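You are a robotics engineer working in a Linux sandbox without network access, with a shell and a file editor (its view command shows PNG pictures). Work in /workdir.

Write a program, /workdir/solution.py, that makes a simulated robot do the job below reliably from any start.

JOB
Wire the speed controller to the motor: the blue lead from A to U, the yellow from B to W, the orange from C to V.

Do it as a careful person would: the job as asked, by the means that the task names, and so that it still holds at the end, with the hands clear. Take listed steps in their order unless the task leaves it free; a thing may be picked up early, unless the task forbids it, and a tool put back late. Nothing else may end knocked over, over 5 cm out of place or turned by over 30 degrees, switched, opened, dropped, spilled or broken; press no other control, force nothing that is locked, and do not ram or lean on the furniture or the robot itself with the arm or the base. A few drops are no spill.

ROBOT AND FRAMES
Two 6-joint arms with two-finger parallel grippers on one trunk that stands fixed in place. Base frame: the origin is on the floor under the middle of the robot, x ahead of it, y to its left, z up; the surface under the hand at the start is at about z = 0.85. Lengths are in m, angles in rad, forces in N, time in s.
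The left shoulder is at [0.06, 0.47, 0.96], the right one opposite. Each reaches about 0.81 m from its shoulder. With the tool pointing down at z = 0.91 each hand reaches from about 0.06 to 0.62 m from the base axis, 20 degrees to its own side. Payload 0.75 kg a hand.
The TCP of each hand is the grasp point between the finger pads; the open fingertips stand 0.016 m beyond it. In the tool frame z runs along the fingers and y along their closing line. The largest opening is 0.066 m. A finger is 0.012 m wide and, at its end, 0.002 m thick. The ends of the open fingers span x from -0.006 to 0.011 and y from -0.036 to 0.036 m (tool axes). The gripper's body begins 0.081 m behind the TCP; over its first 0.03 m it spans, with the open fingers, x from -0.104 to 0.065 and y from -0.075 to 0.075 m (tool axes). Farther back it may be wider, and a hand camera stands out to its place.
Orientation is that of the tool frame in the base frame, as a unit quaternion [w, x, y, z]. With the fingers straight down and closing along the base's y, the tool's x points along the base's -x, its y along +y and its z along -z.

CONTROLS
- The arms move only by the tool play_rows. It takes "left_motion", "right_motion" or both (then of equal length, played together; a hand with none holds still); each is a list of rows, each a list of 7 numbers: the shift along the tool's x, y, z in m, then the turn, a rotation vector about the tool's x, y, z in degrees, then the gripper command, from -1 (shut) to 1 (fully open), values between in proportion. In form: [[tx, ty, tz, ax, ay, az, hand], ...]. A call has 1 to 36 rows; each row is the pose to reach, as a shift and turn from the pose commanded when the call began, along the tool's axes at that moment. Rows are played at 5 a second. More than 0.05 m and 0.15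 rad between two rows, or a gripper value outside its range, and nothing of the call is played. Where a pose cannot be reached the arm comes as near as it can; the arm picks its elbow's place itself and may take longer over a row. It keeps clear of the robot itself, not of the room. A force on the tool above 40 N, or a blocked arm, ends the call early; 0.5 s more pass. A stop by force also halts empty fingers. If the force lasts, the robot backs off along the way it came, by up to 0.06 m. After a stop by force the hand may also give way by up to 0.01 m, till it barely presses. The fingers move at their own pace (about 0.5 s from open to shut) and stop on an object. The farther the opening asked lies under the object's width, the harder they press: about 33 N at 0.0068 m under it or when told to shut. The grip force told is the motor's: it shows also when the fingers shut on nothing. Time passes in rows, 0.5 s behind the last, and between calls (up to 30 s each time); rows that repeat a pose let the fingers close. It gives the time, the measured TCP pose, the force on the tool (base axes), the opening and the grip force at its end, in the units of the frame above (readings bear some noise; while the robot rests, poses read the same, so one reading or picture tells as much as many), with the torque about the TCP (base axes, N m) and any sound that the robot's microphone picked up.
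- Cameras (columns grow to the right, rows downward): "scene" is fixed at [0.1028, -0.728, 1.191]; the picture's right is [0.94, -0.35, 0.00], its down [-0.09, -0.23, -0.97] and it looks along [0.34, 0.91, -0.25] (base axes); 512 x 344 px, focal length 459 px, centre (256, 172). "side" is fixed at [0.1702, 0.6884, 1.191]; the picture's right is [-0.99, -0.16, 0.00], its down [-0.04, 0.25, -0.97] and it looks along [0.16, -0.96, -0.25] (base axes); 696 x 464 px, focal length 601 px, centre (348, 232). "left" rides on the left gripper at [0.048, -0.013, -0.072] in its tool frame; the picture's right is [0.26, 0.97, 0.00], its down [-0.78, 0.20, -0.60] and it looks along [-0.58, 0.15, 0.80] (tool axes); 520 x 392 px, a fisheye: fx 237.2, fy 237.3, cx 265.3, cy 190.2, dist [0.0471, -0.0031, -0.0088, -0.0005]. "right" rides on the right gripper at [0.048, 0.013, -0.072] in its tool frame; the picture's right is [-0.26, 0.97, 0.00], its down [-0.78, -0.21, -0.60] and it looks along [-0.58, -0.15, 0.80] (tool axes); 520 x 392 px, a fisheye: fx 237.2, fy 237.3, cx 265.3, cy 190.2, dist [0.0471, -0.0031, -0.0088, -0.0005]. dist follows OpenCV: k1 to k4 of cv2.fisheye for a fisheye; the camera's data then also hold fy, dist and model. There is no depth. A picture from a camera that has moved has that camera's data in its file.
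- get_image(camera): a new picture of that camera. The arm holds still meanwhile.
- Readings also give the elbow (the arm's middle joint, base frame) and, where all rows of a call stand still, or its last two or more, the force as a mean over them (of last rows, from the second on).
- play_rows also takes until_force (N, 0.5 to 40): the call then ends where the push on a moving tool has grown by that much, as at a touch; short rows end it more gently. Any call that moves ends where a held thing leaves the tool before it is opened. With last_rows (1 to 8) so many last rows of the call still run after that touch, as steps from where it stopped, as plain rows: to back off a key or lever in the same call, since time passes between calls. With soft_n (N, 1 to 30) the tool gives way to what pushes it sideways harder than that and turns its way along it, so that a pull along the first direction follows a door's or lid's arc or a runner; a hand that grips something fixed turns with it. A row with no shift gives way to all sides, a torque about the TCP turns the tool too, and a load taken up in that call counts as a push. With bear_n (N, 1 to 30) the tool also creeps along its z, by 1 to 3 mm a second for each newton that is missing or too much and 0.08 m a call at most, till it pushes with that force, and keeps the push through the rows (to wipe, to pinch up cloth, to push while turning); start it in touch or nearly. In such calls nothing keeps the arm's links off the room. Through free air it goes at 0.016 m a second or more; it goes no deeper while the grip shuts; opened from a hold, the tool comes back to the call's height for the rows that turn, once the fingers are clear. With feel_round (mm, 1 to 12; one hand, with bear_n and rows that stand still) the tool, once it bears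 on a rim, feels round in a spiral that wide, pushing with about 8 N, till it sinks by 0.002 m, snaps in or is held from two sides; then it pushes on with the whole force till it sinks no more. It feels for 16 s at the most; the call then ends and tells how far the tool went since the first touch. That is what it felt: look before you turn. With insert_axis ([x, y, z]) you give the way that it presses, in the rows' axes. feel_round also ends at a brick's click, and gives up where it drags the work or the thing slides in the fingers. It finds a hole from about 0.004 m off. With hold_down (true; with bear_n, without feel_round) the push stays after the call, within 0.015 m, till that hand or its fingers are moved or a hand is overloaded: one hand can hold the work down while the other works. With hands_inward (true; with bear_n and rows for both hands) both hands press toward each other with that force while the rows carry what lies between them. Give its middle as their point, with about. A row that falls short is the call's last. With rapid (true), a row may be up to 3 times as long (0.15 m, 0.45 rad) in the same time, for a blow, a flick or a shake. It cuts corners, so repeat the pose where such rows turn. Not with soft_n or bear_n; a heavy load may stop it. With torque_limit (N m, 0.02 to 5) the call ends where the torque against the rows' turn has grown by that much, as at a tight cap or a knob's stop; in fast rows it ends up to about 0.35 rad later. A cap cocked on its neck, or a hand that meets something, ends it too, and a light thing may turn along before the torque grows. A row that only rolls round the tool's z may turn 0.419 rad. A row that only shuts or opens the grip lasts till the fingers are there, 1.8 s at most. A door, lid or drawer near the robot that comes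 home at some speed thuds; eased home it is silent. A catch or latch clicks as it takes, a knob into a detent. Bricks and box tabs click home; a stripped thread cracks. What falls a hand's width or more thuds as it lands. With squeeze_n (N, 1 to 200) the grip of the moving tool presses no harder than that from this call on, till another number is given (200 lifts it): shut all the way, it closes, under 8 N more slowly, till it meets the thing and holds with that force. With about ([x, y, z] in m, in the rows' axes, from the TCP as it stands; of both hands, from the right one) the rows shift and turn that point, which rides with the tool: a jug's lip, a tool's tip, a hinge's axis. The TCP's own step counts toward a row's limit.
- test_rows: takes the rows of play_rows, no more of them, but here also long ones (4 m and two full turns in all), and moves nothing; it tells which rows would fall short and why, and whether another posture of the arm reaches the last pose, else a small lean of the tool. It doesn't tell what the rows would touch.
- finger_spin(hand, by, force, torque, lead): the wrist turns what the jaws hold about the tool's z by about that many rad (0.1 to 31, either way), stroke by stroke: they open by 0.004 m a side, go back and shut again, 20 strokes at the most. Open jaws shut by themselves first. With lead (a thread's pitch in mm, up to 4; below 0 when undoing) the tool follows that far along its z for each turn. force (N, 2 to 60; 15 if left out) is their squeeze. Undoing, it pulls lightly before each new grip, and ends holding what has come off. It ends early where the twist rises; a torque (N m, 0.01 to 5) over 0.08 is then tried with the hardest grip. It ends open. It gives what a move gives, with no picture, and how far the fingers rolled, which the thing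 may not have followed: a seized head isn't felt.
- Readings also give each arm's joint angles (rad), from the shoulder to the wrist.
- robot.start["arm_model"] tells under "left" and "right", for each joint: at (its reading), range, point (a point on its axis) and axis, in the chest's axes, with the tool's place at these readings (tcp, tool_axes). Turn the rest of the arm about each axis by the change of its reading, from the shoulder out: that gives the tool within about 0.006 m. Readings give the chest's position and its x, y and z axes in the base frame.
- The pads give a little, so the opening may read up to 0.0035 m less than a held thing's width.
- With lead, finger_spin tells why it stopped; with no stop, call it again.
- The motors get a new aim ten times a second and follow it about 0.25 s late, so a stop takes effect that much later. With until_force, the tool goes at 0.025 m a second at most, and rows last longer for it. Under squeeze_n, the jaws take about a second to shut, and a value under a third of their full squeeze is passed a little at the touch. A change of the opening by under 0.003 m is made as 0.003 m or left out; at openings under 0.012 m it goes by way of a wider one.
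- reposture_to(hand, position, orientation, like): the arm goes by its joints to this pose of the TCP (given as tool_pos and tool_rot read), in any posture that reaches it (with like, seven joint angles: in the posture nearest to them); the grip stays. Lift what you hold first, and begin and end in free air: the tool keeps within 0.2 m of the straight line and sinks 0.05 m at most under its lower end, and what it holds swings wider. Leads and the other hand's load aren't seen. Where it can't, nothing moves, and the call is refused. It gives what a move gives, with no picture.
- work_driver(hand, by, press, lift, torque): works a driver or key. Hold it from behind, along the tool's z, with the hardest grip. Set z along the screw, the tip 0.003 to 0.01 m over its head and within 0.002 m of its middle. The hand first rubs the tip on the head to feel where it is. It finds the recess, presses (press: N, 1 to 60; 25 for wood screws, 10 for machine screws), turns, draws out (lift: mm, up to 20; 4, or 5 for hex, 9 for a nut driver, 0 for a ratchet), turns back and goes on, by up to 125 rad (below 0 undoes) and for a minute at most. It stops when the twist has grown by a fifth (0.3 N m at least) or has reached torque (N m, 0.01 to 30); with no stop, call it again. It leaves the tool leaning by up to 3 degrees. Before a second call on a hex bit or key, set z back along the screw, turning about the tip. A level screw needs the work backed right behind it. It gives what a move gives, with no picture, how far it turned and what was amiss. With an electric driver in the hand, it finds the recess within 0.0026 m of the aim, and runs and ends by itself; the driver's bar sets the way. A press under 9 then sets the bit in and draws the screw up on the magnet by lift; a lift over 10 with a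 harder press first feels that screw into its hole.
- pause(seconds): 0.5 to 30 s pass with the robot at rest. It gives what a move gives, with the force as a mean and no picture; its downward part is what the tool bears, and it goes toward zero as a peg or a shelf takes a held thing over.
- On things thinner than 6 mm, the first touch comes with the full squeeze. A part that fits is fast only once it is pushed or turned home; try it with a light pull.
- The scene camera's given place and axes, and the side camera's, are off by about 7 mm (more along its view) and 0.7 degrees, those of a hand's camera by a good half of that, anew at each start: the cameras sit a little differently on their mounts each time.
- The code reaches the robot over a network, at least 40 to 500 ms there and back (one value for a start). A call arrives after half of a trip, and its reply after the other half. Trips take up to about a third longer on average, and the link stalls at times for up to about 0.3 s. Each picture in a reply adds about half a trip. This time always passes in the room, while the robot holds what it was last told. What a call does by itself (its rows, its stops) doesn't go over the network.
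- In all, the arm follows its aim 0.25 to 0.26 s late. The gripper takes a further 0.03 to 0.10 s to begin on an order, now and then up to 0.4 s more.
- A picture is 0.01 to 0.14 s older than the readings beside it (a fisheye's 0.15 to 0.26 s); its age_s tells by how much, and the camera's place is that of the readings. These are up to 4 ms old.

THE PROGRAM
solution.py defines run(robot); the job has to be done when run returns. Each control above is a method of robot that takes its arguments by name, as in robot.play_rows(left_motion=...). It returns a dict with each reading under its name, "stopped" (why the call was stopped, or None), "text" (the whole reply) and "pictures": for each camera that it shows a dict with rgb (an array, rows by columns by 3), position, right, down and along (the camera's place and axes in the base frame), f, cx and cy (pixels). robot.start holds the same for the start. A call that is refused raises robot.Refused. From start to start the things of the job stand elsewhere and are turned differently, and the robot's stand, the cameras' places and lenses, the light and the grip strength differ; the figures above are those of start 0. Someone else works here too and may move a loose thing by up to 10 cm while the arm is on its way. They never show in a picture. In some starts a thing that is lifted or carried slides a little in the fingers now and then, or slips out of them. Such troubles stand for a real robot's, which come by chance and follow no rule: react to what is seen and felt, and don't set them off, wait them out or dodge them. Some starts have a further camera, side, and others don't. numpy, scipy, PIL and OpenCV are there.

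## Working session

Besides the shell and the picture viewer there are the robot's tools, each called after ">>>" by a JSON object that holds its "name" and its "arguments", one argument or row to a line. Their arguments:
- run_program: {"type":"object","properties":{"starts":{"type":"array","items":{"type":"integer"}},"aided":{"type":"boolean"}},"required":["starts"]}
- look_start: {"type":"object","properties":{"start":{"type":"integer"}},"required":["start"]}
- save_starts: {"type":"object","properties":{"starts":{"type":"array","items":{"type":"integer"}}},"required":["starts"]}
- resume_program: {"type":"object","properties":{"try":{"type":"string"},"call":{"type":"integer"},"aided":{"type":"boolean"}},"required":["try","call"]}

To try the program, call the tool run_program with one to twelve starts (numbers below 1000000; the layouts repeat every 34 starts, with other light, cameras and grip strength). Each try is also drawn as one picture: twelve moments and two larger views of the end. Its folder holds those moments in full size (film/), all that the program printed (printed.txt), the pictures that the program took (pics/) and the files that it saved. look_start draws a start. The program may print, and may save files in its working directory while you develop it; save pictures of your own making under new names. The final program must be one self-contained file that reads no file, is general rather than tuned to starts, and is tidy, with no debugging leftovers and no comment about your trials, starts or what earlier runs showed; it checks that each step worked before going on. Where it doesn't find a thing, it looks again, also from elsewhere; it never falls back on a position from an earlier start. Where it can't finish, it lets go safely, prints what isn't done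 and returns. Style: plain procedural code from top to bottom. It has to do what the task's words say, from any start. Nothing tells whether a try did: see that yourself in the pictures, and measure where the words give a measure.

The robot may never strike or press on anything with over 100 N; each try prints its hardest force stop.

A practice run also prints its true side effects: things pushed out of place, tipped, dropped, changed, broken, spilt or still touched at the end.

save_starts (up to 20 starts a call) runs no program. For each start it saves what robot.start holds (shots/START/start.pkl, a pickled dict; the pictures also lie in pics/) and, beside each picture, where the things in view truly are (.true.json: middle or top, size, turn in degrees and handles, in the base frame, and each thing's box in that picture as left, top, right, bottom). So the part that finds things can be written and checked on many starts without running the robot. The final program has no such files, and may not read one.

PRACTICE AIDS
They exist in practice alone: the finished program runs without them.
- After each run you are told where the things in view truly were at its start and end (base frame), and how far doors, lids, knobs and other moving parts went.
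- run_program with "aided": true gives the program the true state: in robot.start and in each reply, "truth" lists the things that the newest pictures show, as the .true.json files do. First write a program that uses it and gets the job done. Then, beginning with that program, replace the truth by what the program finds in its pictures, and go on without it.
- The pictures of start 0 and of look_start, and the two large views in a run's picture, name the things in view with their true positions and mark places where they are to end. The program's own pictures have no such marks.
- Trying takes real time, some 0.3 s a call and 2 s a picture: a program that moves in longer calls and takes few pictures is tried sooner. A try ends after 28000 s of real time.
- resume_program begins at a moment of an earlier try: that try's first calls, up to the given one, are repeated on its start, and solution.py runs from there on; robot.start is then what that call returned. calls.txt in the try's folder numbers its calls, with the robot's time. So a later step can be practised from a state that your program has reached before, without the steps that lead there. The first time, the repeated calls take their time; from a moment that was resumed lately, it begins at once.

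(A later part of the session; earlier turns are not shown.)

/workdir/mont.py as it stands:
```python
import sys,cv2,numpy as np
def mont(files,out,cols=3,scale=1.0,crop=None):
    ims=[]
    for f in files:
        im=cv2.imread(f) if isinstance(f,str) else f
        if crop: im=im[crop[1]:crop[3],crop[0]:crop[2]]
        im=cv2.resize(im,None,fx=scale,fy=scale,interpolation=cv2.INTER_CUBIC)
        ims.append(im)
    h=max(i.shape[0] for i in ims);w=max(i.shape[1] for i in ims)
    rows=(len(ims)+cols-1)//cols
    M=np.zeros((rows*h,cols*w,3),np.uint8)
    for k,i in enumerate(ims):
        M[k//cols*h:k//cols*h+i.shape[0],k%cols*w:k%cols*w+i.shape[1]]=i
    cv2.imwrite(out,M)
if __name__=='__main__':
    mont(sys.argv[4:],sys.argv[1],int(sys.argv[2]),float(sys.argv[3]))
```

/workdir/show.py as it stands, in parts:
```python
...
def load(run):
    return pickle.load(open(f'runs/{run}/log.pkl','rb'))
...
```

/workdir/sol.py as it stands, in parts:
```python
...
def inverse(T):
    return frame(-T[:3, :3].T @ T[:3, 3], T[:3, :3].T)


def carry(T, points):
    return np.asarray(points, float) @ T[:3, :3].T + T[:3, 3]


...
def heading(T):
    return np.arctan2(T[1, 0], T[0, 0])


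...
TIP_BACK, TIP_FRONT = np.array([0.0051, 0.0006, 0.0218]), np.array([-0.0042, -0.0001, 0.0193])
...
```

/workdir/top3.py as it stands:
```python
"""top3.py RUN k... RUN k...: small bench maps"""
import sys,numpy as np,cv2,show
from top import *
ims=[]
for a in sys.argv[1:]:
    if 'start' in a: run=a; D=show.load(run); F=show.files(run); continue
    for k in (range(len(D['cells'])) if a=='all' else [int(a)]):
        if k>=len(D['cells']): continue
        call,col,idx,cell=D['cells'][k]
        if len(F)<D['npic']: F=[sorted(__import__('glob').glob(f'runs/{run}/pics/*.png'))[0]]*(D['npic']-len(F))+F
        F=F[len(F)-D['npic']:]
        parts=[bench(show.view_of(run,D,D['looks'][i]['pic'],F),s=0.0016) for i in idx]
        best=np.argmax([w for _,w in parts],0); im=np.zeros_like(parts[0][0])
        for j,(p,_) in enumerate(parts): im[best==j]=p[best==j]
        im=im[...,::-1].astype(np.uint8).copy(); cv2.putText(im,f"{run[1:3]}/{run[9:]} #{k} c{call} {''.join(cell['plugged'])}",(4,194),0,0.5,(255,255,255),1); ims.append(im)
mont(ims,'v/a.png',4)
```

>>> {"name": "run_program", "arguments": {
  "starts": [161,195,229,35,40,41,81,117],
  "aided": true
}}

```text
start 161: the program ran to its end; ended at 997 s after 482 calls; force stops 1, the hardest at 46 N; side effects: none; picture: runs/029_start161/film.png
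truly, at the start (base frame, m): yellow lead middle [0.334, 0.207, 0.853]; yellow plug middle [0.392, 0.279, 0.856], turned -71.0 degrees; yellow plug middle [0.424, 0.189, 0.856], turned -70.0 degrees; orange lead middle [0.348, 0.04, 0.853]; orange plug middle [0.407, 0.11, 0.856], turned -72.0 degrees; orange plug middle [0.437, 0.02, 0.856], turned -70.0 degrees; blue lead middle [0.346, -0.033, 0.854]; blue plug middle [0.439, -0.037, 0.856], turned -124.0 degrees; blue plug middle [0.385, -0.117, 0.856], turned -124.0 degrees; motor test stand middle [0.535, 0.048, 0.883], turned -89.0 degrees; receiver switch middle [0.613, 0.004, 0.873], slid to 0.0 (shut 0.0, open 0.01); servo test board middle [0.645, -0.04, 0.872], turned -84.0 degrees; servo arm middle [0.677, -0.082, 0.899], turned to -0.0 degrees (shut -50.0, open 50.0)
truly, at the end (base frame, m): yellow lead middle [0.465, 0.057, 0.876]; yellow plug middle [0.531, 0.15, 0.882], turned -100.0 degrees; yellow plug middle [0.495, -0.054, 0.882], turned -101.0 degrees; orange lead middle [0.472, 0.037, 0.868]; orange plug middle [0.501, -0.019, 0.882], turned -100.0 degrees; orange plug middle [0.526, 0.115, 0.882], turned -100.0 degrees; blue lead middle [0.459, 0.112, 0.867]; blue plug middle [0.539, 0.185, 0.882], turned -101.0 degrees; blue plug middle [0.508, 0.016, 0.882], turned -101.0 degrees; cover screw middle [0.599, 0.438, 0.854], turned 3.0 degrees; motor test stand middle [0.558, 0.058, 0.883], turned -100.0 degrees; spares tray middle [0.64, 0.465, 0.857], turned -87.0 degrees; new battery lead middle [0.648, 0.482, 0.854]; new charge port middle [0.687, 0.437, 0.86], turned -87.0 degrees; new battery plug middle [0.676, 0.498, 0.856], turned -90.0 degrees
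truly, parts that move: receiver switch slides from 0 (shut) to 10 (open) mm: 0 at the start, 0 to 0 on the way, 0 at the end; servo arm turns from -50 (shut) to 50 (open) degrees: -0 at the start, -0 to -0 on the way, -0 at the end; tester button slides from 0 (shut) to 3 (open) mm: -0 at the start, -0 to -0 on the way, -0 at the end
All three leads are plugged in.

start 195: the program ran to its end; ended at 690 s after 375 calls; force stops 0; side effects: none; picture: runs/029_start195/film.png
truly, at the start (base frame, m): yellow lead middle [0.334, 0.207, 0.853]; yellow plug middle [0.392, 0.279, 0.856], turned -71.0 degrees; yellow plug middle [0.424, 0.189, 0.856], turned -70.0 degrees; orange lead middle [0.348, 0.04, 0.853]; orange plug middle [0.407, 0.11, 0.856], turned -72.0 degrees; orange plug middle [0.437, 0.02, 0.856], turned -70.0 degrees; blue lead middle [0.346, -0.033, 0.854]; blue plug middle [0.439, -0.037, 0.856], turned -124.0 degrees; blue plug middle [0.385, -0.117, 0.856], turned -124.0 degrees; motor test stand middle [0.535, 0.048, 0.883], turned -89.0 degrees; receiver switch middle [0.613, 0.004, 0.873], slid to 0.0 (shut 0.0, open 0.01); servo test board middle [0.645, -0.04, 0.872], turned -84.0 degrees; servo arm middle [0.677, -0.082, 0.899], turned to -0.0 degrees (shut -50.0, open 50.0)
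truly, at the end (base frame, m): yellow lead middle [0.444, 0.028, 0.876]; yellow plug middle [0.492, 0.133, 0.882], turned -89.0 degrees; yellow plug middle [0.495, -0.075, 0.882], turned -90.0 degrees; orange lead middle [0.453, 0.01, 0.868]; orange plug middle [0.494, -0.039, 0.882], turned -89.0 degrees; orange plug middle [0.493, 0.097, 0.882], turned -89.0 degrees; blue lead middle [0.429, 0.082, 0.866]; blue plug middle [0.492, 0.169, 0.882], turned -89.0 degrees; blue plug middle [0.494, -0.003, 0.882], turned -90.0 degrees; motor test stand middle [0.535, 0.048, 0.883], turned -89.0 degrees; spares tray middle [0.64, 0.465, 0.857], turned -87.0 degrees; new battery lead middle [0.648, 0.482, 0.854]; new charge port middle [0.687, 0.437, 0.86], turned -87.0 degrees
truly, parts that move: receiver switch slides from 0 (shut) to 10 (open) mm: 0 at the start, 0 to 0 on the way, 0 at the end; servo arm turns from -50 (shut) to 50 (open) degrees: -0 at the start, -0 to -0 on the way, -0 at the end; tester button slides from 0 (shut) to 3 (open) mm: -0 at the start, -0 to -0 on the way, -0 at the end
All three leads are plugged in.

start 229: the program ran to its end; ended at 727 s after 399 calls; force stops 0; side effects: none; picture: runs/029_start229/film.png
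truly, at the start (base frame, m): yellow lead middle [0.334, 0.207, 0.853]; yellow plug middle [0.392, 0.279, 0.856], turned -71.0 degrees; yellow plug middle [0.425, 0.189, 0.856], turned -70.0 degrees; orange lead middle [0.348, 0.04, 0.853]; orange plug middle [0.407, 0.11, 0.856], turned -72.0 degrees; orange plug middle [0.437, 0.02, 0.856], turned -70.0 degrees; blue lead middle [0.346, -0.033, 0.854]; blue plug middle [0.439, -0.037, 0.856], turned -124.0 degrees; blue plug middle [0.385, -0.117, 0.856], turned -124.0 degrees; motor test stand middle [0.535, 0.048, 0.883], turned -89.0 degrees; receiver switch middle [0.613, 0.004, 0.873], slid to 0.0 (shut 0.0, open 0.01); servo test board middle [0.645, -0.04, 0.872], turned -84.0 degrees; spares tray middle [0.64, 0.465, 0.857], turned -87.0 degrees; servo arm middle [0.677, -0.082, 0.899], turned to -0.0 degrees (shut -50.0, open 50.0); new battery lead middle [0.648, 0.482, 0.854]
truly, at the end (base frame, m): yellow lead middle [0.441, 0.026, 0.876]; yellow plug middle [0.487, 0.132, 0.882], turned -87.0 degrees; yellow plug middle [0.494, -0.076, 0.882], turned -88.0 degrees; orange lead middle [0.45, 0.008, 0.868]; orange plug middle [0.493, -0.04, 0.882], turned -88.0 degrees; orange plug middle [0.489, 0.096, 0.882], turned -88.0 degrees; blue lead middle [0.423, 0.08, 0.877]; blue plug middle [0.486, 0.168, 0.882], turned -88.0 degrees; blue plug middle [0.492, -0.004, 0.882], turned -88.0 degrees; motor test stand middle [0.532, 0.047, 0.883], turned -88.0 degrees; spares tray middle [0.64, 0.465, 0.857], turned -87.0 degrees; new battery lead middle [0.648, 0.482, 0.854]; new charge port middle [0.687, 0.437, 0.86], turned -87.0 degrees
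truly, parts that move: receiver switch slides from 0 (shut) to 10 (open) mm: 0 at the start, 0 to 0 on the way, 0 at the end; servo arm turns from -50 (shut) to 50 (open) degrees: -0 at the start, -0 to -0 on the way, -0 at the end; tester button slides from 0 (shut) to 3 (open) mm: -0 at the start, -0 to -0 on the way, -0 at the end
All three leads are plugged in.

start 35: the program ran to its end; ended at 628 s after 297 calls; force stops 0; side effects: none; picture: runs/029_start35/film.png
truly, at the start (base frame, m): yellow lead middle [0.337, 0.292, 0.853]; yellow plug middle [0.429, 0.286, 0.856], turned -126.0 degrees; yellow plug middle [0.373, 0.208, 0.856], turned -126.0 degrees; orange lead middle [0.292, 0.067, 0.853]; orange plug middle [0.347, 0.142, 0.856], turned -68.0 degrees; orange plug middle [0.383, 0.053, 0.856], turned -68.0 degrees; blue lead middle [0.264, -0.071, 0.853]; blue plug middle [0.335, -0.012, 0.856], turned -82.0 degrees; blue plug middle [0.349, -0.107, 0.856], turned -82.0 degrees; motor test stand middle [0.487, 0.085, 0.883], turned -90.0 degrees; receiver switch middle [0.563, 0.004, 0.873], slid to 0.0 (shut 0.0, open 0.01); servo test board middle [0.595, -0.04, 0.872], turned -84.0 degrees; servo arm middle [0.627, -0.082, 0.899], turned to -0.0 degrees (shut -50.0, open 50.0)
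truly, at the end (base frame, m): yellow lead middle [0.393, 0.067, 0.876]; yellow plug middle [0.444, 0.171, 0.882], turned -89.0 degrees; yellow plug middle [0.445, -0.037, 0.882], turned -91.0 degrees; orange lead middle [0.371, 0.067, 0.876]; orange plug middle [0.445, 0.135, 0.882], turned -90.0 degrees; orange plug middle [0.445, -0.001, 0.882], turned -90.0 degrees; blue lead middle [0.38, 0.121, 0.869]; blue plug middle [0.445, 0.207, 0.882], turned -90.0 degrees; blue plug middle [0.445, 0.035, 0.882], turned -90.0 degrees; motor test stand middle [0.487, 0.085, 0.883], turned -90.0 degrees; spares tray middle [0.59, 0.465, 0.857], turned -87.0 degrees; new battery plug middle [0.626, 0.498, 0.856], turned -90.0 degrees; servo arm middle [0.627, -0.082, 0.899], turned to -0.0 degrees (shut -50.0, open 50.0)
truly, parts that move: receiver switch slides from 0 (shut) to 10 (open) mm: 0 at the start, 0 to 0 on the way, 0 at the end; servo arm turns from -50 (shut) to 50 (open) degrees: -0 at the start, -0 to -0 on the way, -0 at the end; tester button slides from 0 (shut) to 3 (open) mm: -0 at the start, -0 to -0 on the way, -0 at the end
All three leads are plugged in.

start 40: the program ran to its end; ended at 549 s after 298 calls; force stops 0; side effects: none; picture: runs/029_start40/film.png
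truly, at the start (base frame, m): yellow lead middle [0.227, 0.103, 0.853]; yellow plug middle [0.308, 0.147, 0.856], turned -93.0 degrees; yellow plug middle [0.303, 0.051, 0.856], turned -93.0 degrees; orange lead middle [0.24, -0.064, 0.853]; orange plug middle [0.319, -0.015, 0.856], turned -90.0 degrees; orange plug middle [0.319, -0.112, 0.856], turned -90.0 degrees; blue lead middle [0.267, -0.234, 0.853]; blue plug middle [0.345, -0.185, 0.856], turned -89.0 degrees; blue plug middle [0.347, -0.281, 0.856], turned -89.0 degrees; motor test stand middle [0.432, -0.072, 0.883], turned -88.0 degrees; receiver switch middle [0.513, -0.146, 0.873], slid to 0.0 (shut 0.0, open 0.01); servo test board middle [0.545, -0.19, 0.872], turned -84.0 degrees; servo arm middle [0.577, -0.232, 0.899], turned to -0.0 degrees (shut -50.0, open 50.0); tester button middle [0.667, -0.087, 0.89], slid to -0.0 (shut 0.0, open 0.003); spares tray middle [0.54, 0.315, 0.857], turned -87.0 degrees; new charge port middle [0.587, 0.287, 0.86], turned -87.0 degrees
truly, at the end (base frame, m): yellow lead middle [0.339, -0.093, 0.876]; yellow plug middle [0.388, 0.012, 0.882], turned -87.0 degrees; yellow plug middle [0.394, -0.195, 0.882], turned -89.0 degrees; orange lead middle [0.317, -0.093, 0.875]; orange plug middle [0.389, -0.023, 0.882], turned -88.0 degrees; orange plug middle [0.393, -0.159, 0.882], turned -88.0 degrees; blue lead middle [0.324, -0.04, 0.87]; blue plug middle [0.386, 0.048, 0.882], turned -88.0 degrees; blue plug middle [0.392, -0.123, 0.882], turned -88.0 degrees; spares tray middle [0.54, 0.315, 0.857], turned -87.0 degrees; servo arm middle [0.577, -0.232, 0.899], turned to -0.0 degrees (shut -50.0, open 50.0); receiver switch middle [0.513, -0.146,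 0.873], slid to 0.0 (shut 0.0, open 0.01); servo test board middle [0.545, -0.19, 0.872], turned -84.0 degrees; new battery plug middle [0.576, 0.348, 0.856], turned -90.0 degrees; new charge port middle [0.587, 0.287, 0.86], turned -87.0 degrees; motor test stand middle [0.432, -0.072, 0.883], turned -88.0 degrees
truly, parts that move: receiver switch slides from 0 (shut) to 10 (open) mm: 0 at the start, 0 to 0 on the way, 0 at the end; servo arm turns from -50 (shut) to 50 (open) degrees: -0 at the start, -0 to -0 on the way, -0 at the end; tester button slides from 0 (shut) to 3 (open) mm: -0 at the start, -0 to -0 on the way, -0 at the end
All three leads are plugged in.

start 41: the program ran to its end; ended at 545 s after 298 calls; force stops 0; side effects: none; picture: runs/029_start41/film.png
truly, at the start (base frame, m): yellow lead middle [0.254, 0.234, 0.853]; yellow plug middle [0.346, 0.226, 0.856], turned -127.0 degrees; yellow plug middle [0.289, 0.149, 0.856], turned -127.0 degrees; orange lead middle [0.241, 0.013, 0.853]; orange plug middle [0.319, 0.061, 0.856], turned -90.0 degrees; orange plug middle [0.319, -0.035, 0.856], turned -90.0 degrees; blue lead middle [0.266, -0.116, 0.853]; blue plug middle [0.347, -0.071, 0.856], turned -92.0 degrees; blue plug middle [0.343, -0.167, 0.856], turned -92.0 degrees; motor test stand middle [0.437, 0.035, 0.883], turned -90.0 degrees; receiver switch middle [0.513, -0.046, 0.873], slid to 0.0 (shut 0.0, open 0.01); servo test board middle [0.545, -0.09, 0.872], turned -84.0 degrees; cover screw middle [0.487, 0.387, 0.854], turned 3.0 degrees; servo arm middle [0.577, -0.132, 0.899], turned to -0.0 degrees (shut -50.0, open 50.0); cover screw middle [0.499, 0.388, 0.854], turned 3.0 degrees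; spares tray middle [0.54, 0.415, 0.857], turned -87.0 degrees
truly, at the end (base frame, m): yellow lead middle [0.343, 0.017, 0.877]; yellow plug middle [0.395, 0.121, 0.882], turned -89.0 degrees; yellow plug middle [0.396, -0.087, 0.882], turned -91.0 degrees; orange lead middle [0.321, 0.017, 0.876]; orange plug middle [0.395, 0.085, 0.882], turned -90.0 degrees; orange plug middle [0.396, -0.051, 0.882], turned -90.0 degrees; blue lead middle [0.329, 0.071, 0.871]; blue plug middle [0.395, 0.157, 0.882], turned -90.0 degrees; blue plug middle [0.396, -0.015, 0.882], turned -90.0 degrees; spares tray middle [0.54, 0.415, 0.857], turned -87.0 degrees; new battery lead middle [0.548, 0.432, 0.854]; new charge port middle [0.587, 0.387, 0.86], turned -87.0 degrees; motor test stand middle [0.437, 0.035, 0.883], turned -90.0 degrees; new battery plug middle [0.576, 0.448, 0.856], turned -90.0 degrees; servo arm middle [0.577, -0.132, 0.899], turned to -0.0 degrees (shut -50.0, open 50.0); servo test board middle [0.545, -0.09, 0.872], turned -84.0 degrees
truly, parts that move: receiver switch slides from 0 (shut) to 10 (open) mm: 0 at the start, 0 to 0 on the way, 0 at the end; servo arm turns from -50 (shut) to 50 (open) degrees: -0 at the start, -0 to -0 on the way, -0 at the end; tester button slides from 0 (shut) to 3 (open) mm: -0 at the start, -0 to -0 on the way, -0 at the end
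All three leads are plugged in.

start 81: the program ran to its end; ended at 591 s after 315 calls; force stops 0; side effects: none; picture: runs/029_start81/film.png
truly, at the start (base frame, m): yellow lead middle [0.271, 0.183, 0.853]; yellow plug middle [0.361, 0.203, 0.856], turned -109.0 degrees; yellow plug middle [0.329, 0.113, 0.856], turned -109.0 degrees; orange lead middle [0.25, 0.027, 0.853]; orange plug middle [0.342, 0.035, 0.856], turned -117.0 degrees; orange plug middle [0.299, -0.051, 0.856], turned -117.0 degrees; blue lead middle [0.233, -0.185, 0.853]; blue plug middle [0.3, -0.121, 0.856], turned -78.0 degrees; blue plug middle [0.32, -0.215, 0.856], turned -78.0 degrees; motor test stand middle [0.431, -0.003, 0.883], turned -90.0 degrees; receiver switch middle [0.513, -0.096, 0.873], slid to 0.0 (shut 0.0, open 0.01); servo test board middle [0.545, -0.14, 0.872], turned -84.0 degrees; servo arm middle [0.577, -0.182, 0.899], turned to -0.0 degrees (shut -50.0, open 50.0)
truly, at the end (base frame, m): yellow lead middle [0.337, -0.02, 0.876]; yellow plug middle [0.39, 0.083, 0.882], turned -89.0 degrees; yellow plug middle [0.389, -0.125, 0.882], turned -91.0 degrees; orange lead middle [0.315, -0.02, 0.875]; orange plug middle [0.39, 0.047, 0.882], turned -90.0 degrees; orange plug middle [0.389, -0.089, 0.882], turned -90.0 degrees; blue lead middle [0.324, 0.032, 0.869]; blue plug middle [0.39, 0.119, 0.882], turned -90.0 degrees; blue plug middle [0.389, -0.053, 0.882], turned -91.0 degrees; spares tray middle [0.54, 0.365, 0.857], turned -87.0 degrees; new battery lead middle [0.548, 0.382, 0.854]; new battery plug middle [0.576, 0.398, 0.856], turned -90.0 degrees; servo arm middle [0.577, -0.182, 0.899], turned to -0.0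 degrees (shut -50.0, open 50.0); new charge port middle [0.587, 0.337, 0.86], turned -87.0 degrees; servo test board middle [0.545, -0.14, 0.872], turned -84.0 degrees; receiver switch middle [0.513, -0.096, 0.873], slid to 0.0 (shut 0.0, open 0.01)
truly, parts that move: receiver switch slides from 0 (shut) to 10 (open) mm: 0 at the start, 0 to 0 on the way, 0 at the end; servo arm turns from -50 (shut) to 50 (open) degrees: -0 at the start, -0 to -0 on the way, -0 at the end; tester button slides from 0 (shut) to 3 (open) mm: -0 at the start, -0 to -0 on the way, -0 at the end
All three leads are plugged in.

start 117: the program ran to its end; ended at 726 s after 412 calls; force stops 0; side effects: none; picture: runs/029_start117/film.png
truly, at the start (base frame, m): yellow lead middle [0.289, 0.19, 0.854]; yellow plug middle [0.364, 0.244, 0.856], turned -84.0 degrees; yellow plug middle [0.372, 0.148, 0.856], turned -87.0 degrees; orange lead middle [0.313, 0.163, 0.853]; orange plug middle [0.39, 0.214, 0.856], turned -89.0 degrees; orange plug middle [0.393, 0.118, 0.856], turned -89.0 degrees; blue lead middle [0.3, -0.009, 0.853]; blue plug middle [0.386, 0.025, 0.856], turned -100.0 degrees; blue plug middle [0.37, -0.069, 0.856], turned -99.0 degrees; motor test stand middle [0.484, 0.13, 0.883], turned -90.0 degrees; receiver switch middle [0.563, 0.054, 0.873], slid to 0.0 (shut 0.0, open 0.01); servo test board middle [0.595, 0.01, 0.872], turned -84.0 degrees; servo arm middle [0.627, -0.032, 0.899], turned to -0.0 degrees (shut -50.0, open 50.0)
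truly, at the end (base frame, m): yellow lead middle [0.389, 0.113, 0.877]; yellow plug middle [0.443, 0.215, 0.882], turned -90.0 degrees; yellow plug middle [0.441, 0.008, 0.882], turned -91.0 degrees; orange lead middle [0.368, 0.115, 0.879]; orange plug middle [0.443, 0.18, 0.882], turned -90.0 degrees; orange plug middle [0.442, 0.044, 0.882], turned -90.0 degrees; blue lead middle [0.377, 0.166, 0.87]; blue plug middle [0.443, 0.252, 0.882], turned -90.0 degrees; blue plug middle [0.442, 0.08, 0.882], turned -91.0 degrees; motor test stand middle [0.484, 0.129, 0.883], turned -90.0 degrees; spares tray middle [0.59, 0.515, 0.857], turned -87.0 degrees; new battery lead middle [0.598, 0.532, 0.854]; new charge port middle [0.637, 0.487, 0.86], turned -87.0 degrees; receiver switch middle [0.563, 0.054, 0.873], slid to 0.0 (shut 0.0, open 0.01); new battery plug middle [0.626, 0.548, 0.856], turned -90.0 degrees
truly, parts that move: receiver switch slides from 0 (shut) to 10 (open) mm: 0 at the start, 0 to 0 on the way, 0 at the end; servo arm turns from -50 (shut) to 50 (open) degrees: -0 at the start, -0 to -0 on the way, -0 at the end; tester button slides from 0 (shut) to 3 (open) mm: -0 at the start, -0 to -0 on the way, -0 at the end
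All three leads are plugged in.
```

```bash
cd /workdir; cp -r src src_v13; python3 br.py 029; python3 top3.py 029_start161 all 029_start195 0 1 2 3 4 5 6 7 8 9 10 11
```

```text
029_start35 |p8 l(-109,-96,8) >(-116,-8) |p15 r(-116,-163,-30) U ~-2 +2 |p28 l(-96,38,31) A ~-2 +1 |p40 l(-76,118,-36) >(-127,11) |p48 l(-111,119,24) B ~+2 +0 |p59 r(-115,-14,-31) W ~-2 +2 |p72 r(-72,-32,24) V {unreg l 0.00/28 s0} ~-2 +2 |p84 l(-102,63,50) C ~-2 +2 |p97 END 628s real 1365 cpu 61
029_start40 |p8 r(-48,-111,-1) >(-66,1) |p16 r(-72,-163,-32) U ~-2 +2 |p29 l(-56,11,-4) A {unreg r 0.29/52 s0} ~+2 +0 |p40 l(-85,126,-4) >(-127,18) |p48 l(-115,172,27) B {unreg r 0.31/78 s0} ~-2 +2 |p60 r(-128,-5,-45) W ~-2 +2 |p73 l(-71,59,-2) C ~-2 +1 |p85 r(-73,-39,-14) {slid 0.50>0.98 -8mm} V ~-2 +2 |p98 END 549s real 1255 cpu 55
029_start41 |p8 l(-48,-107,-3) >(-64,-10) |p15 r(-70,-173,-31) U ~+2 +0 |p27 l(-50,4,-11) A ~-2 +1 |p40 l(-109,109,-37) >(-128,-8) |p48 l(-101,137,21) B ~-2 +1 |p61 r(-127,-20,-48) W ~-2 +1 |p74 l(-75,28,2) C ~-2 +1 |p86 r(-77,-75,-30) V ~-2 +2 |p99 END 545s real 1214 cpu 64
029_start81 |p8 l(-88,-118,12) >(-75,-10) |p15 r(-96,-157,-38) U ~-2 +2 |p28 l(-53,9,-10) A ~-2 +1 |p41 l(-62,113,-19) >(-124,32) |p48 l(-95,151,17) B ~-2 +1 |p60 r(-118,3,-32) W ~-2 +2 |p75 {DRAW OUT (-49,33,6 -26d)} {shut on 0.0015} |p80 r(-91,-50,-18) {slid 0.52>0.96 -7mm} V ~-2 +1 |p93 l(-110,79,60) C ~+2 +0 |p104 END 591s real 1291 cpu 64
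029_start117 |p8 l(-55,-107,-10) >(-94,51) |p15 r(-105,-118,-35) U ~+2 +0 |p27 l(-91,58,30) A ~-2 +1 |p39 l(-71,18,5) >(-118,-51) |p46 l(-100,100,22) {PARTED -1 7.5/0.0/F-3 5.7/-0.2/F0 10.5/11.4/F0 6.1/25.7/F0 3.9/22.2/F0} {PICK FAILED} |p53 l(-112,118,27) B ~~~-2 +1 |p70 l(-117,-56,-55) >(-85,-81) |p77 r(-90,-87,-35) {slid 0.56>1.00 -3mm} W ~-2 +1 |p91 {DRAW OUT (-50,84,7 0d)} {slid 0.71>0.83 -12mm} {shut on 0.0019} |p96 {DRAW OUT (-51,-12,7 8d)} {slid 0.44>0.75 -13mm} {shut on 0.0015} |p101 l(-110,91,17) C ~-2 +2 |p114 l(-98,-36,-34) >(-114,-41) |p122 r(-116,-50,-32) V ~-2 +2 |p135 END 726s real 1552 cpu 79
029_start161 {DRAG orange (-57,-23,8 19d) [-0.8 50. 0. ]} {SLID OFF} {DRAG orange (-87,67,8 16d) [-1.5 50. 0. ]} {SLID OFF} {DRAG orange (-56,25,8 36d) [-1.2 50. 0. ]} {SLID OFF} |p26 l(-65,-88,-62) >(-68,-5) |p34 r(-127,-134,-33) U ~-2 +3 |p47 l(-64,-6,-10) A {!! play_rows stopped in row 16 (right hand): the force on the tool passed its limit at 46 } {unreg l 0.41/49 s0} ~-2 {unreg l 0.07/80 s0} {pitched 0.81 0.0107 pitch -0.17} -2 {NOT SEATED} {unreg l 0.19/128 s0} {STAND JUMP [ 11.4 10.3 -20.8]} {gap A 9.2 close} {gap U nan } |p61  {'A': np.float64(0.009249627650374515)} {SHOVE A} {press False [-0.9 -1.4 1.1] [-18.5 -32.6 46. ]} {gap A 9.1 close} {gap U nan } |p66  {'A': np.float64(0.00914152384225525)} {SHOVE A} {press False [10.1 4.8 14.8] [ 8.2 -39.9 59.3]} {gap A 9.1 close} |p71  {'A': np.float64(0.009126776870353015)} {SHOVE A} {shut on 0.005} -3 {unreg l 0.30/125 s0} {STAND JUMP [ 9.3 1.9 -13.9]} {gap A 3.7 close} |p78  {'A': np.float64(0.003711739729970076)} {SHOVE A} {shut on 0.0047} +1 |p84 l(-116,109,31) >(-86,-60) |p92 l(-161,73,61) B ~-2 +2 |p107 r(-80,-66,-38) W ~-2 +1 |p121 l(-138,81,69) >(-136,-30) |p129 l(-106,83,103) {slid 0.71>1.00 -2mm} C ~-2 +2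 |p141 r(-148,4,65) V ~-2 +1 |p154 END 997s real 1846 cpu 105
029_start195 {DRAG orange (-58,-23,8 19d) [-1. 50. 0.]} {SLID OFF} {DRAG orange (-87,66,8 16d) [-1.7 50. 0. ]} {SLID OFF} {DRAG orange (-54,23,8 34d) [-1.4 50. 0. ]} {SLID OFF} |p24 l(-64,-89,-62) >(-69,-7) |p32 r(-126,-137,-34) U ~-2 +1 |p45 l(-59,-5,-2) A ~-2 +1 |p57 l(-69,146,20) >(-119,-20) |p65 l(-132,149,39) B ~-2 +1 |p78 r(-115,-31,-46) W ~-2 +2 |p91 l(-100,122,37) >(-125,10) |p99 l(-91,113,90) C ~-2 +1 |p111 r(-132,39,34) V ~~-2 +1 |p125 END 690s real 1520 cpu 76
029_start229 {DRAG orange (-57,-23,8 19d) [-1.2 50. 0. ]} {SLID OFF} {DRAG orange (-87,66,8 18d) [-1.9 50. 0. ]} {SLID OFF} {DRAG orange (-55,20,8 34d) [-1.7 50. 0. ]} {SLID OFF} |p24 l(-65,-90,-62) >(-66,-5) |p32 r(-125,-137,-35) U ~-2 +1 |p45 l(-58,-5,-4) A {unreg r 0.25/111 s0} ~-2 +1 |p58 l(-69,146,21) >(-116,-20) |p66 l(-130,153,41) B ~~~-2 +1 |p82 r(-111,-33,-45) W ~~-2 +1 |p96 l(-101,123,36) >(-126,10) |p104 l(-92,109,90) C ~~~-2 +1 |p120 r(-133,53,25) V ~-2 +1 |p133 END 727s real 1582 cpu 78
```

View /workdir/v/a.png

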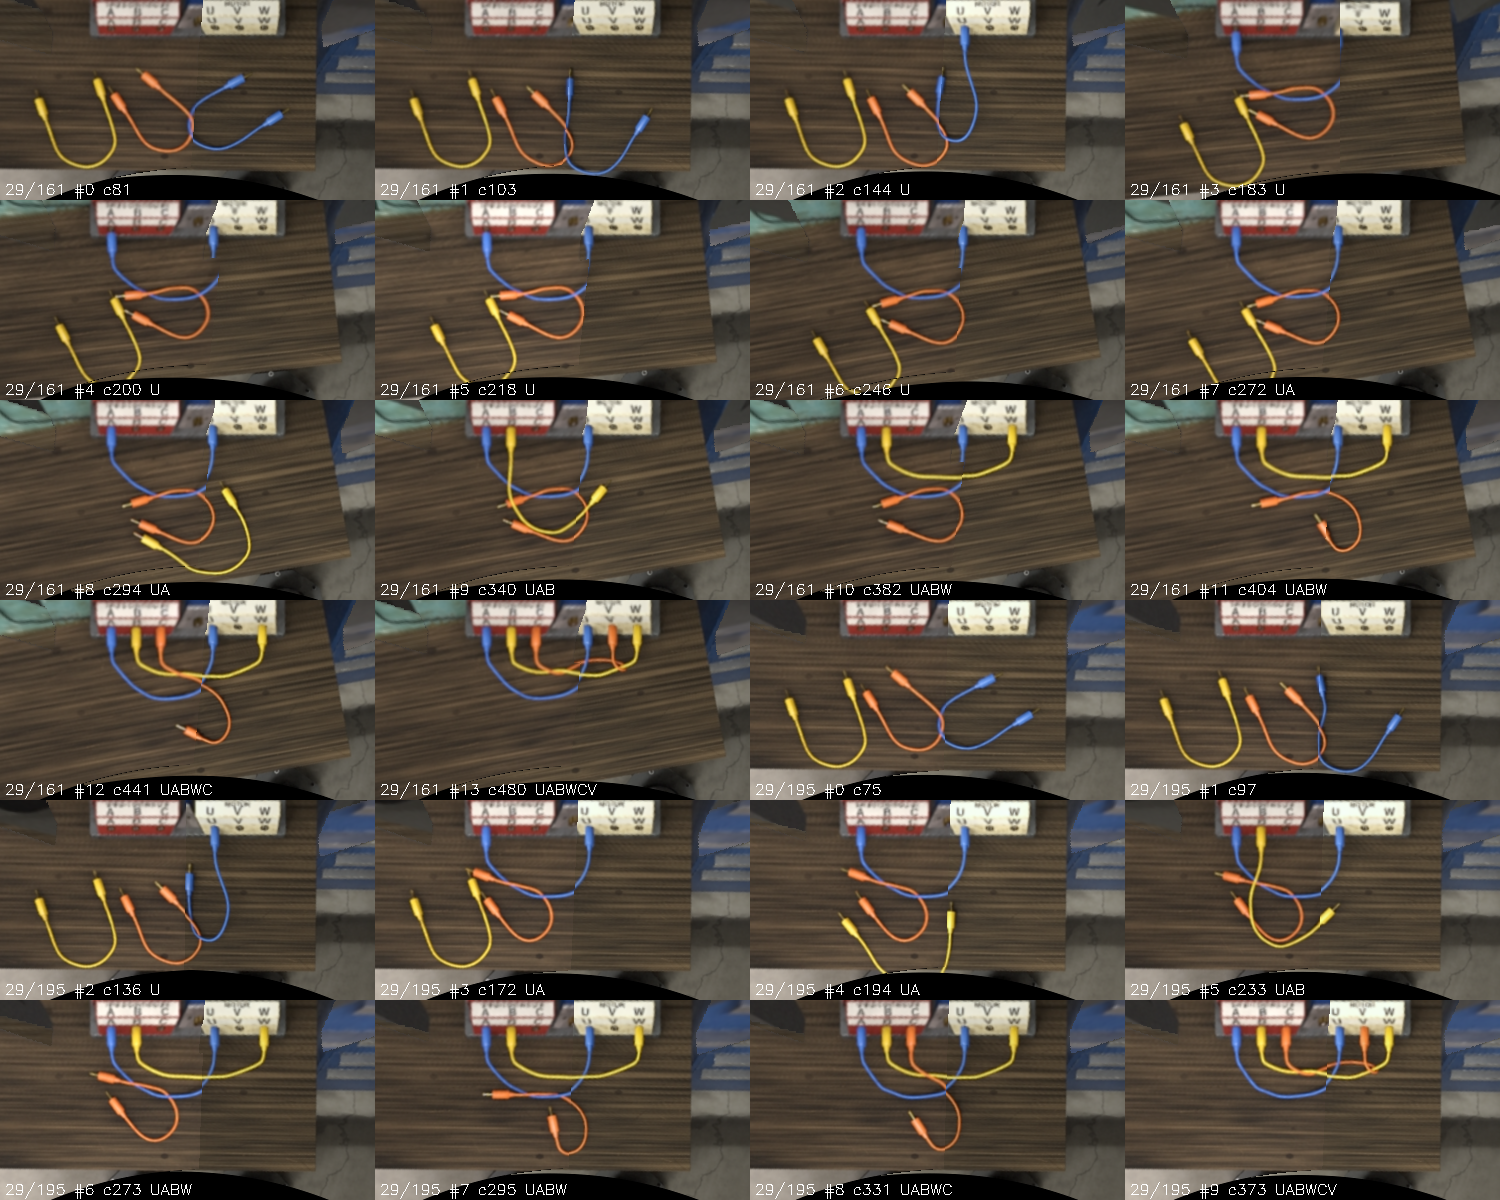

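```bash
cd /workdir && sed -n '/p47 .*SURVEY/,/p84 .*SURVEY/p' runs/029_start161/trace.txt | cut -c1-260; python3 - <<'EOF'
import show,sol,numpy as np
from sol import *
np.set_printoptions(precision=1,suppress=True,linewidth=200)
D=show.load('029_start161')
for n in D['notes']:
    if 156<=n['call']<=176:
        c=D['calls'][n['call']-1]; L=[l for l in D['looks'] if l['call']<=n['call']][-1]
        print(n['call'],n['hand'],len(c[1][n['hand']+'_motion']),carry(inverse(L['stand'])@n['tool'],TIP_BACK)*1000,c[2]['left_force'],c[2]['right_force'],np.round(n['q'],2).tolist(),c[2]['stopped'] and 'STOP')
for L in D['looks']:
    if 50<=L['pic']<=62:
        t=[t for t in L['truth'] if t['name']=='motor test stand']
        print(L['pic'],L['call'],L['hand'],L['by'],round(L['reg'],2),L['possible'],carry(L['stand'],0.032*X)[:2]*1000,np.degrees(heading(L['stand'])).round(1),t and (t[0]['centre'][:2],t[0]['yaw']+90))
EOF
python3 show.py 029_start161 52 53 54 55 56 57 -f -c 3 -s 1.0
```

```text
[144 p47 283s] SURVEY U stand [501.1  49.3  39.3]
[144 p47 283s]    blue (-64,-6,7 -10d)
[144 p47 283s]   pick l (-64,-6,7 -10d) (0.26, 0.0) run-up 0
[158 p53 306s]   insert A -0.22 (0.04, 0.45, 0.6, 0.5)
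[165 p55 322s]       press True [ -9.4 -13.1  25. ] [-5.  55.2 59.8]
[168 p56 330s]    !! play_rows stopped in row 16 (right hand): the force on the tool passed its limit at 46 N (the readings are from after the stop); the commanded pose is now the measured one None []
[169 p57 330s]       unreg l 0.41/49 s0
[169 p57 330s]       tip [5.8 1.4 1.5] [ 6.4 -0.1  0. ] sh 1.00 49 [ 1.1 -0.2  4.4]
[171 p57 339s]       push False 5.0F-4,-2,-11 14.5F-3,-4,-10 helper [ 2.8 -0.1  7. ]
[172 p58 339s]       unreg l 0.07/80 s0
[172 p58 339s]       pitched 0.81 0.0107 pitch -0.17
[174 p58 349s]       push False 10.2F-4,-3,-10 25.6F-4,-6,-10 helper [1.  0.1 3.7]
[179 p58 357s]     NOT SEATED
[186 p61 370s]       unreg l 0.19/128 s0
[186 p61 370s]       STAND JUMP [ 11.4  10.3 -20.8]
[186 p61 370s]       gap A 9.2 close
[186 p61 370s]       gap U nan 
[186 p61 370s] SURVEY U stand [520.6  70.1 -88.4] {'A': np.float64(0.009249627650374515)}
[186 p61 370s]   SHOVE A
[194 p63 388s]       press False [-0.9 -1.4  1.1] [-18.5 -32.6  46. ]
[203 p66 406s]       gap A 9.1 close
[203 p66 406s]       gap U nan 
[203 p66 406s] SURVEY U stand [517.2  68.3 -94.1] {'A': np.float64(0.00914152384225525)}
[203 p66 406s]   SHOVE A
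[211 p68 422s]       press False [10.1  4.8 14.8] [  8.2 -39.9  59.3]
[221 p71 442s]       gap A 9.1 close
[221 p71 442s] SURVEY U stand [516.6  68.3 -94.7] {'A': np.float64(0.009126776870353015)}
[221 p71 442s]   SHOVE A
[229 p73 457s]       press True [ 6.5  0.8 17.1] [ 13.3 -39.3  58.9]
[234 p75 463s]       shut on 0.005
[237 p75 476s]       push False 3.8F-15,2,1 11.8F-16,1,-6 21.2F-15,-2,-9 helper [-0.2 -0.6  0.2]
[249 p78 500s]       unreg l 0.30/125 s0
[249 p78 500s]       STAND JUMP [  9.3   1.9 -13.9]
[249 p78 500s]       gap A 3.7 close
[249 p78 500s] SURVEY U stand [ 527.7   69.7 -159.1] {'A': np.float64(0.003711739729970076)}
[249 p78 500s]   SHOVE A
[257 p80 517s]       press True [ 5.2 -0.8 16.7] [ 10.8 -36.5  58.9]
[262 p82 523s]       shut on 0.0047
[263 p82 527s]       push True 3.1F-16,0,-4 helper [0.1 0.1 0.1]
[272 p84 546s] SURVEY UA stand [ 523.5   68.7 -158.1]
156 left 3 [-79.2  -3.9   0.4] [-1.7, -0.1, 8.4] [1.8, 0.9, 0.8] [0.94, 0.7, 1.19, -0.24, 1.07, 0.87] None
157 left 8 [-78.6  -4.6  66.5] [2.0, -2.5, -2.4] [1.7, 0.4, 0.2] [0.94, 0.64, 1.06, -0.21, 1.25, 0.83] None
159 left 11 [-44.1 119.9  66.9] [4.7, -4.2, -0.2] [1.7, -0.1, -0.3] [0.66, 0.31, 1.63, -0.03, 0.84, 0.7] None
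161 right 16 [-15.2  -3.5 149.8] [4.3, -3.8, -0.7] [-4.5, -4.3, -1.0] [0.8, 0.66, 0.92, 0.29, 0.87, 0.41] None
162 right 5 [11.1 39.3 80. ] [2.2, -2.7, -1.2] [-7.2, -6.4, -0.4] [0.82, 0.95, 0.6, 0.26, 0.89, 0.44] None
164 right 6 [12.7 45.6 63.8] [0.8, -0.9, -1.6] [3.8, 5.4, 10.8] [0.82, 0.98, 0.64, 0.3, 0.78, 0.42] None
165 right 8 [-5.  55.2 59.8] [2.1, -1.2, -1.6] [-9.4, -13.1, 25.0] [0.84, 0.97, 0.66, 0.3, 0.79, 0.42] None
166 left 10 [-34.9 124.3  27.3] [-3.5, 1.8, 0.1] [-8.0, -10.7, 24.5] [0.63, 0.38, 1.66, 0.01, 0.75, 0.65] None
168 left 16 [-25.8 121.5  27.3] [1.1, -0.2, 4.4] [0.0, 0.4, -2.4] [0.61, 0.42, 1.59, 0.02, 0.79, 0.65] STOP
170 left 18 [-20.5 124.   32. ] [-3.9, -1.8, -11.2] [4.6, 4.2, -1.4] [0.6, 0.42, 1.59, 0.02, 0.79, 0.61] None
171 left 17 [-10.8 126.7  40.3] [-2.6, -4.5, -9.8] [1.9, 1.5, -1.9] [0.59, 0.42, 1.56, 0.03, 0.81, 0.6] None
173 left 18 [  3.9 132.6  45.5] [-3.5, -3.6, -9.6] [1.5, 2.3, -1.0] [0.62, 0.37, 1.67, -0.22, 0.59, 0.82] None
174 left 18 [ 19.6 138.1  59.8] [-3.3, -5.9, -10.2] [2.2, 1.7, -1.0] [0.58, 0.37, 1.63, -0.18, 0.61, 0.76] None
175 left 4 [ 18.  138.4  58. ] [0.6, -3.4, -5.0] [1.3, 1.9, -1.2] [0.59, 0.37, 1.63, -0.18, 0.61, 0.76] None
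176 left 3 [ 20.9 142.3  58.4] [0.6, 0.1, -2.1] [2.0, 3.3, 0.0] [0.58, 0.37, 1.63, -0.18, 0.61, 0.76] None
50 151 left straddle 0 0 [532.7  50.9] 2.2 ([0.535, 0.048], 1.0)
51 154 left straddle 0 0 [532.7  50.9] 2.2 ([0.535, 0.048], 1.0)
53 158 left pick 0.96 24 [532.7  51.3] 2.2 ([0.535, 0.048], 1.0)
54 160 left insert 0.88 84 [533.   52.4] 2.0 ([0.535, 0.048], 1.0)
55 163 right press_stand 0.49 114 [536.2  55.3] 2.3 ([0.535, 0.048], 1.0)
56 167 left enter 0.76 45 [537.   55.2] 2.1 ([0.535, 0.048], 1.0)
57 169 left enter 0 49 [537.   55.2] 2.1 ([0.535, 0.048], 1.0)
58 172 left push_home 0 80 [537.   55.2] 2.1 ([0.544, 0.05], -2.0)
59 181 right look_from 0.95 66 [537.9  57.5] -2.7 ([0.549, 0.06], -6.0)
60 183 left look_from 0.99 102 [541.2  57.7] -3.9 ([0.549, 0.06], -6.0)
61 186 left look_from 0.98 135 [552.5  67.3] -5.1 ([0.549, 0.06], -6.0)
62 189 left shove 0.94 85 [552.9  66.9] -5.1 ([0.549, 0.06], -6.0)
```

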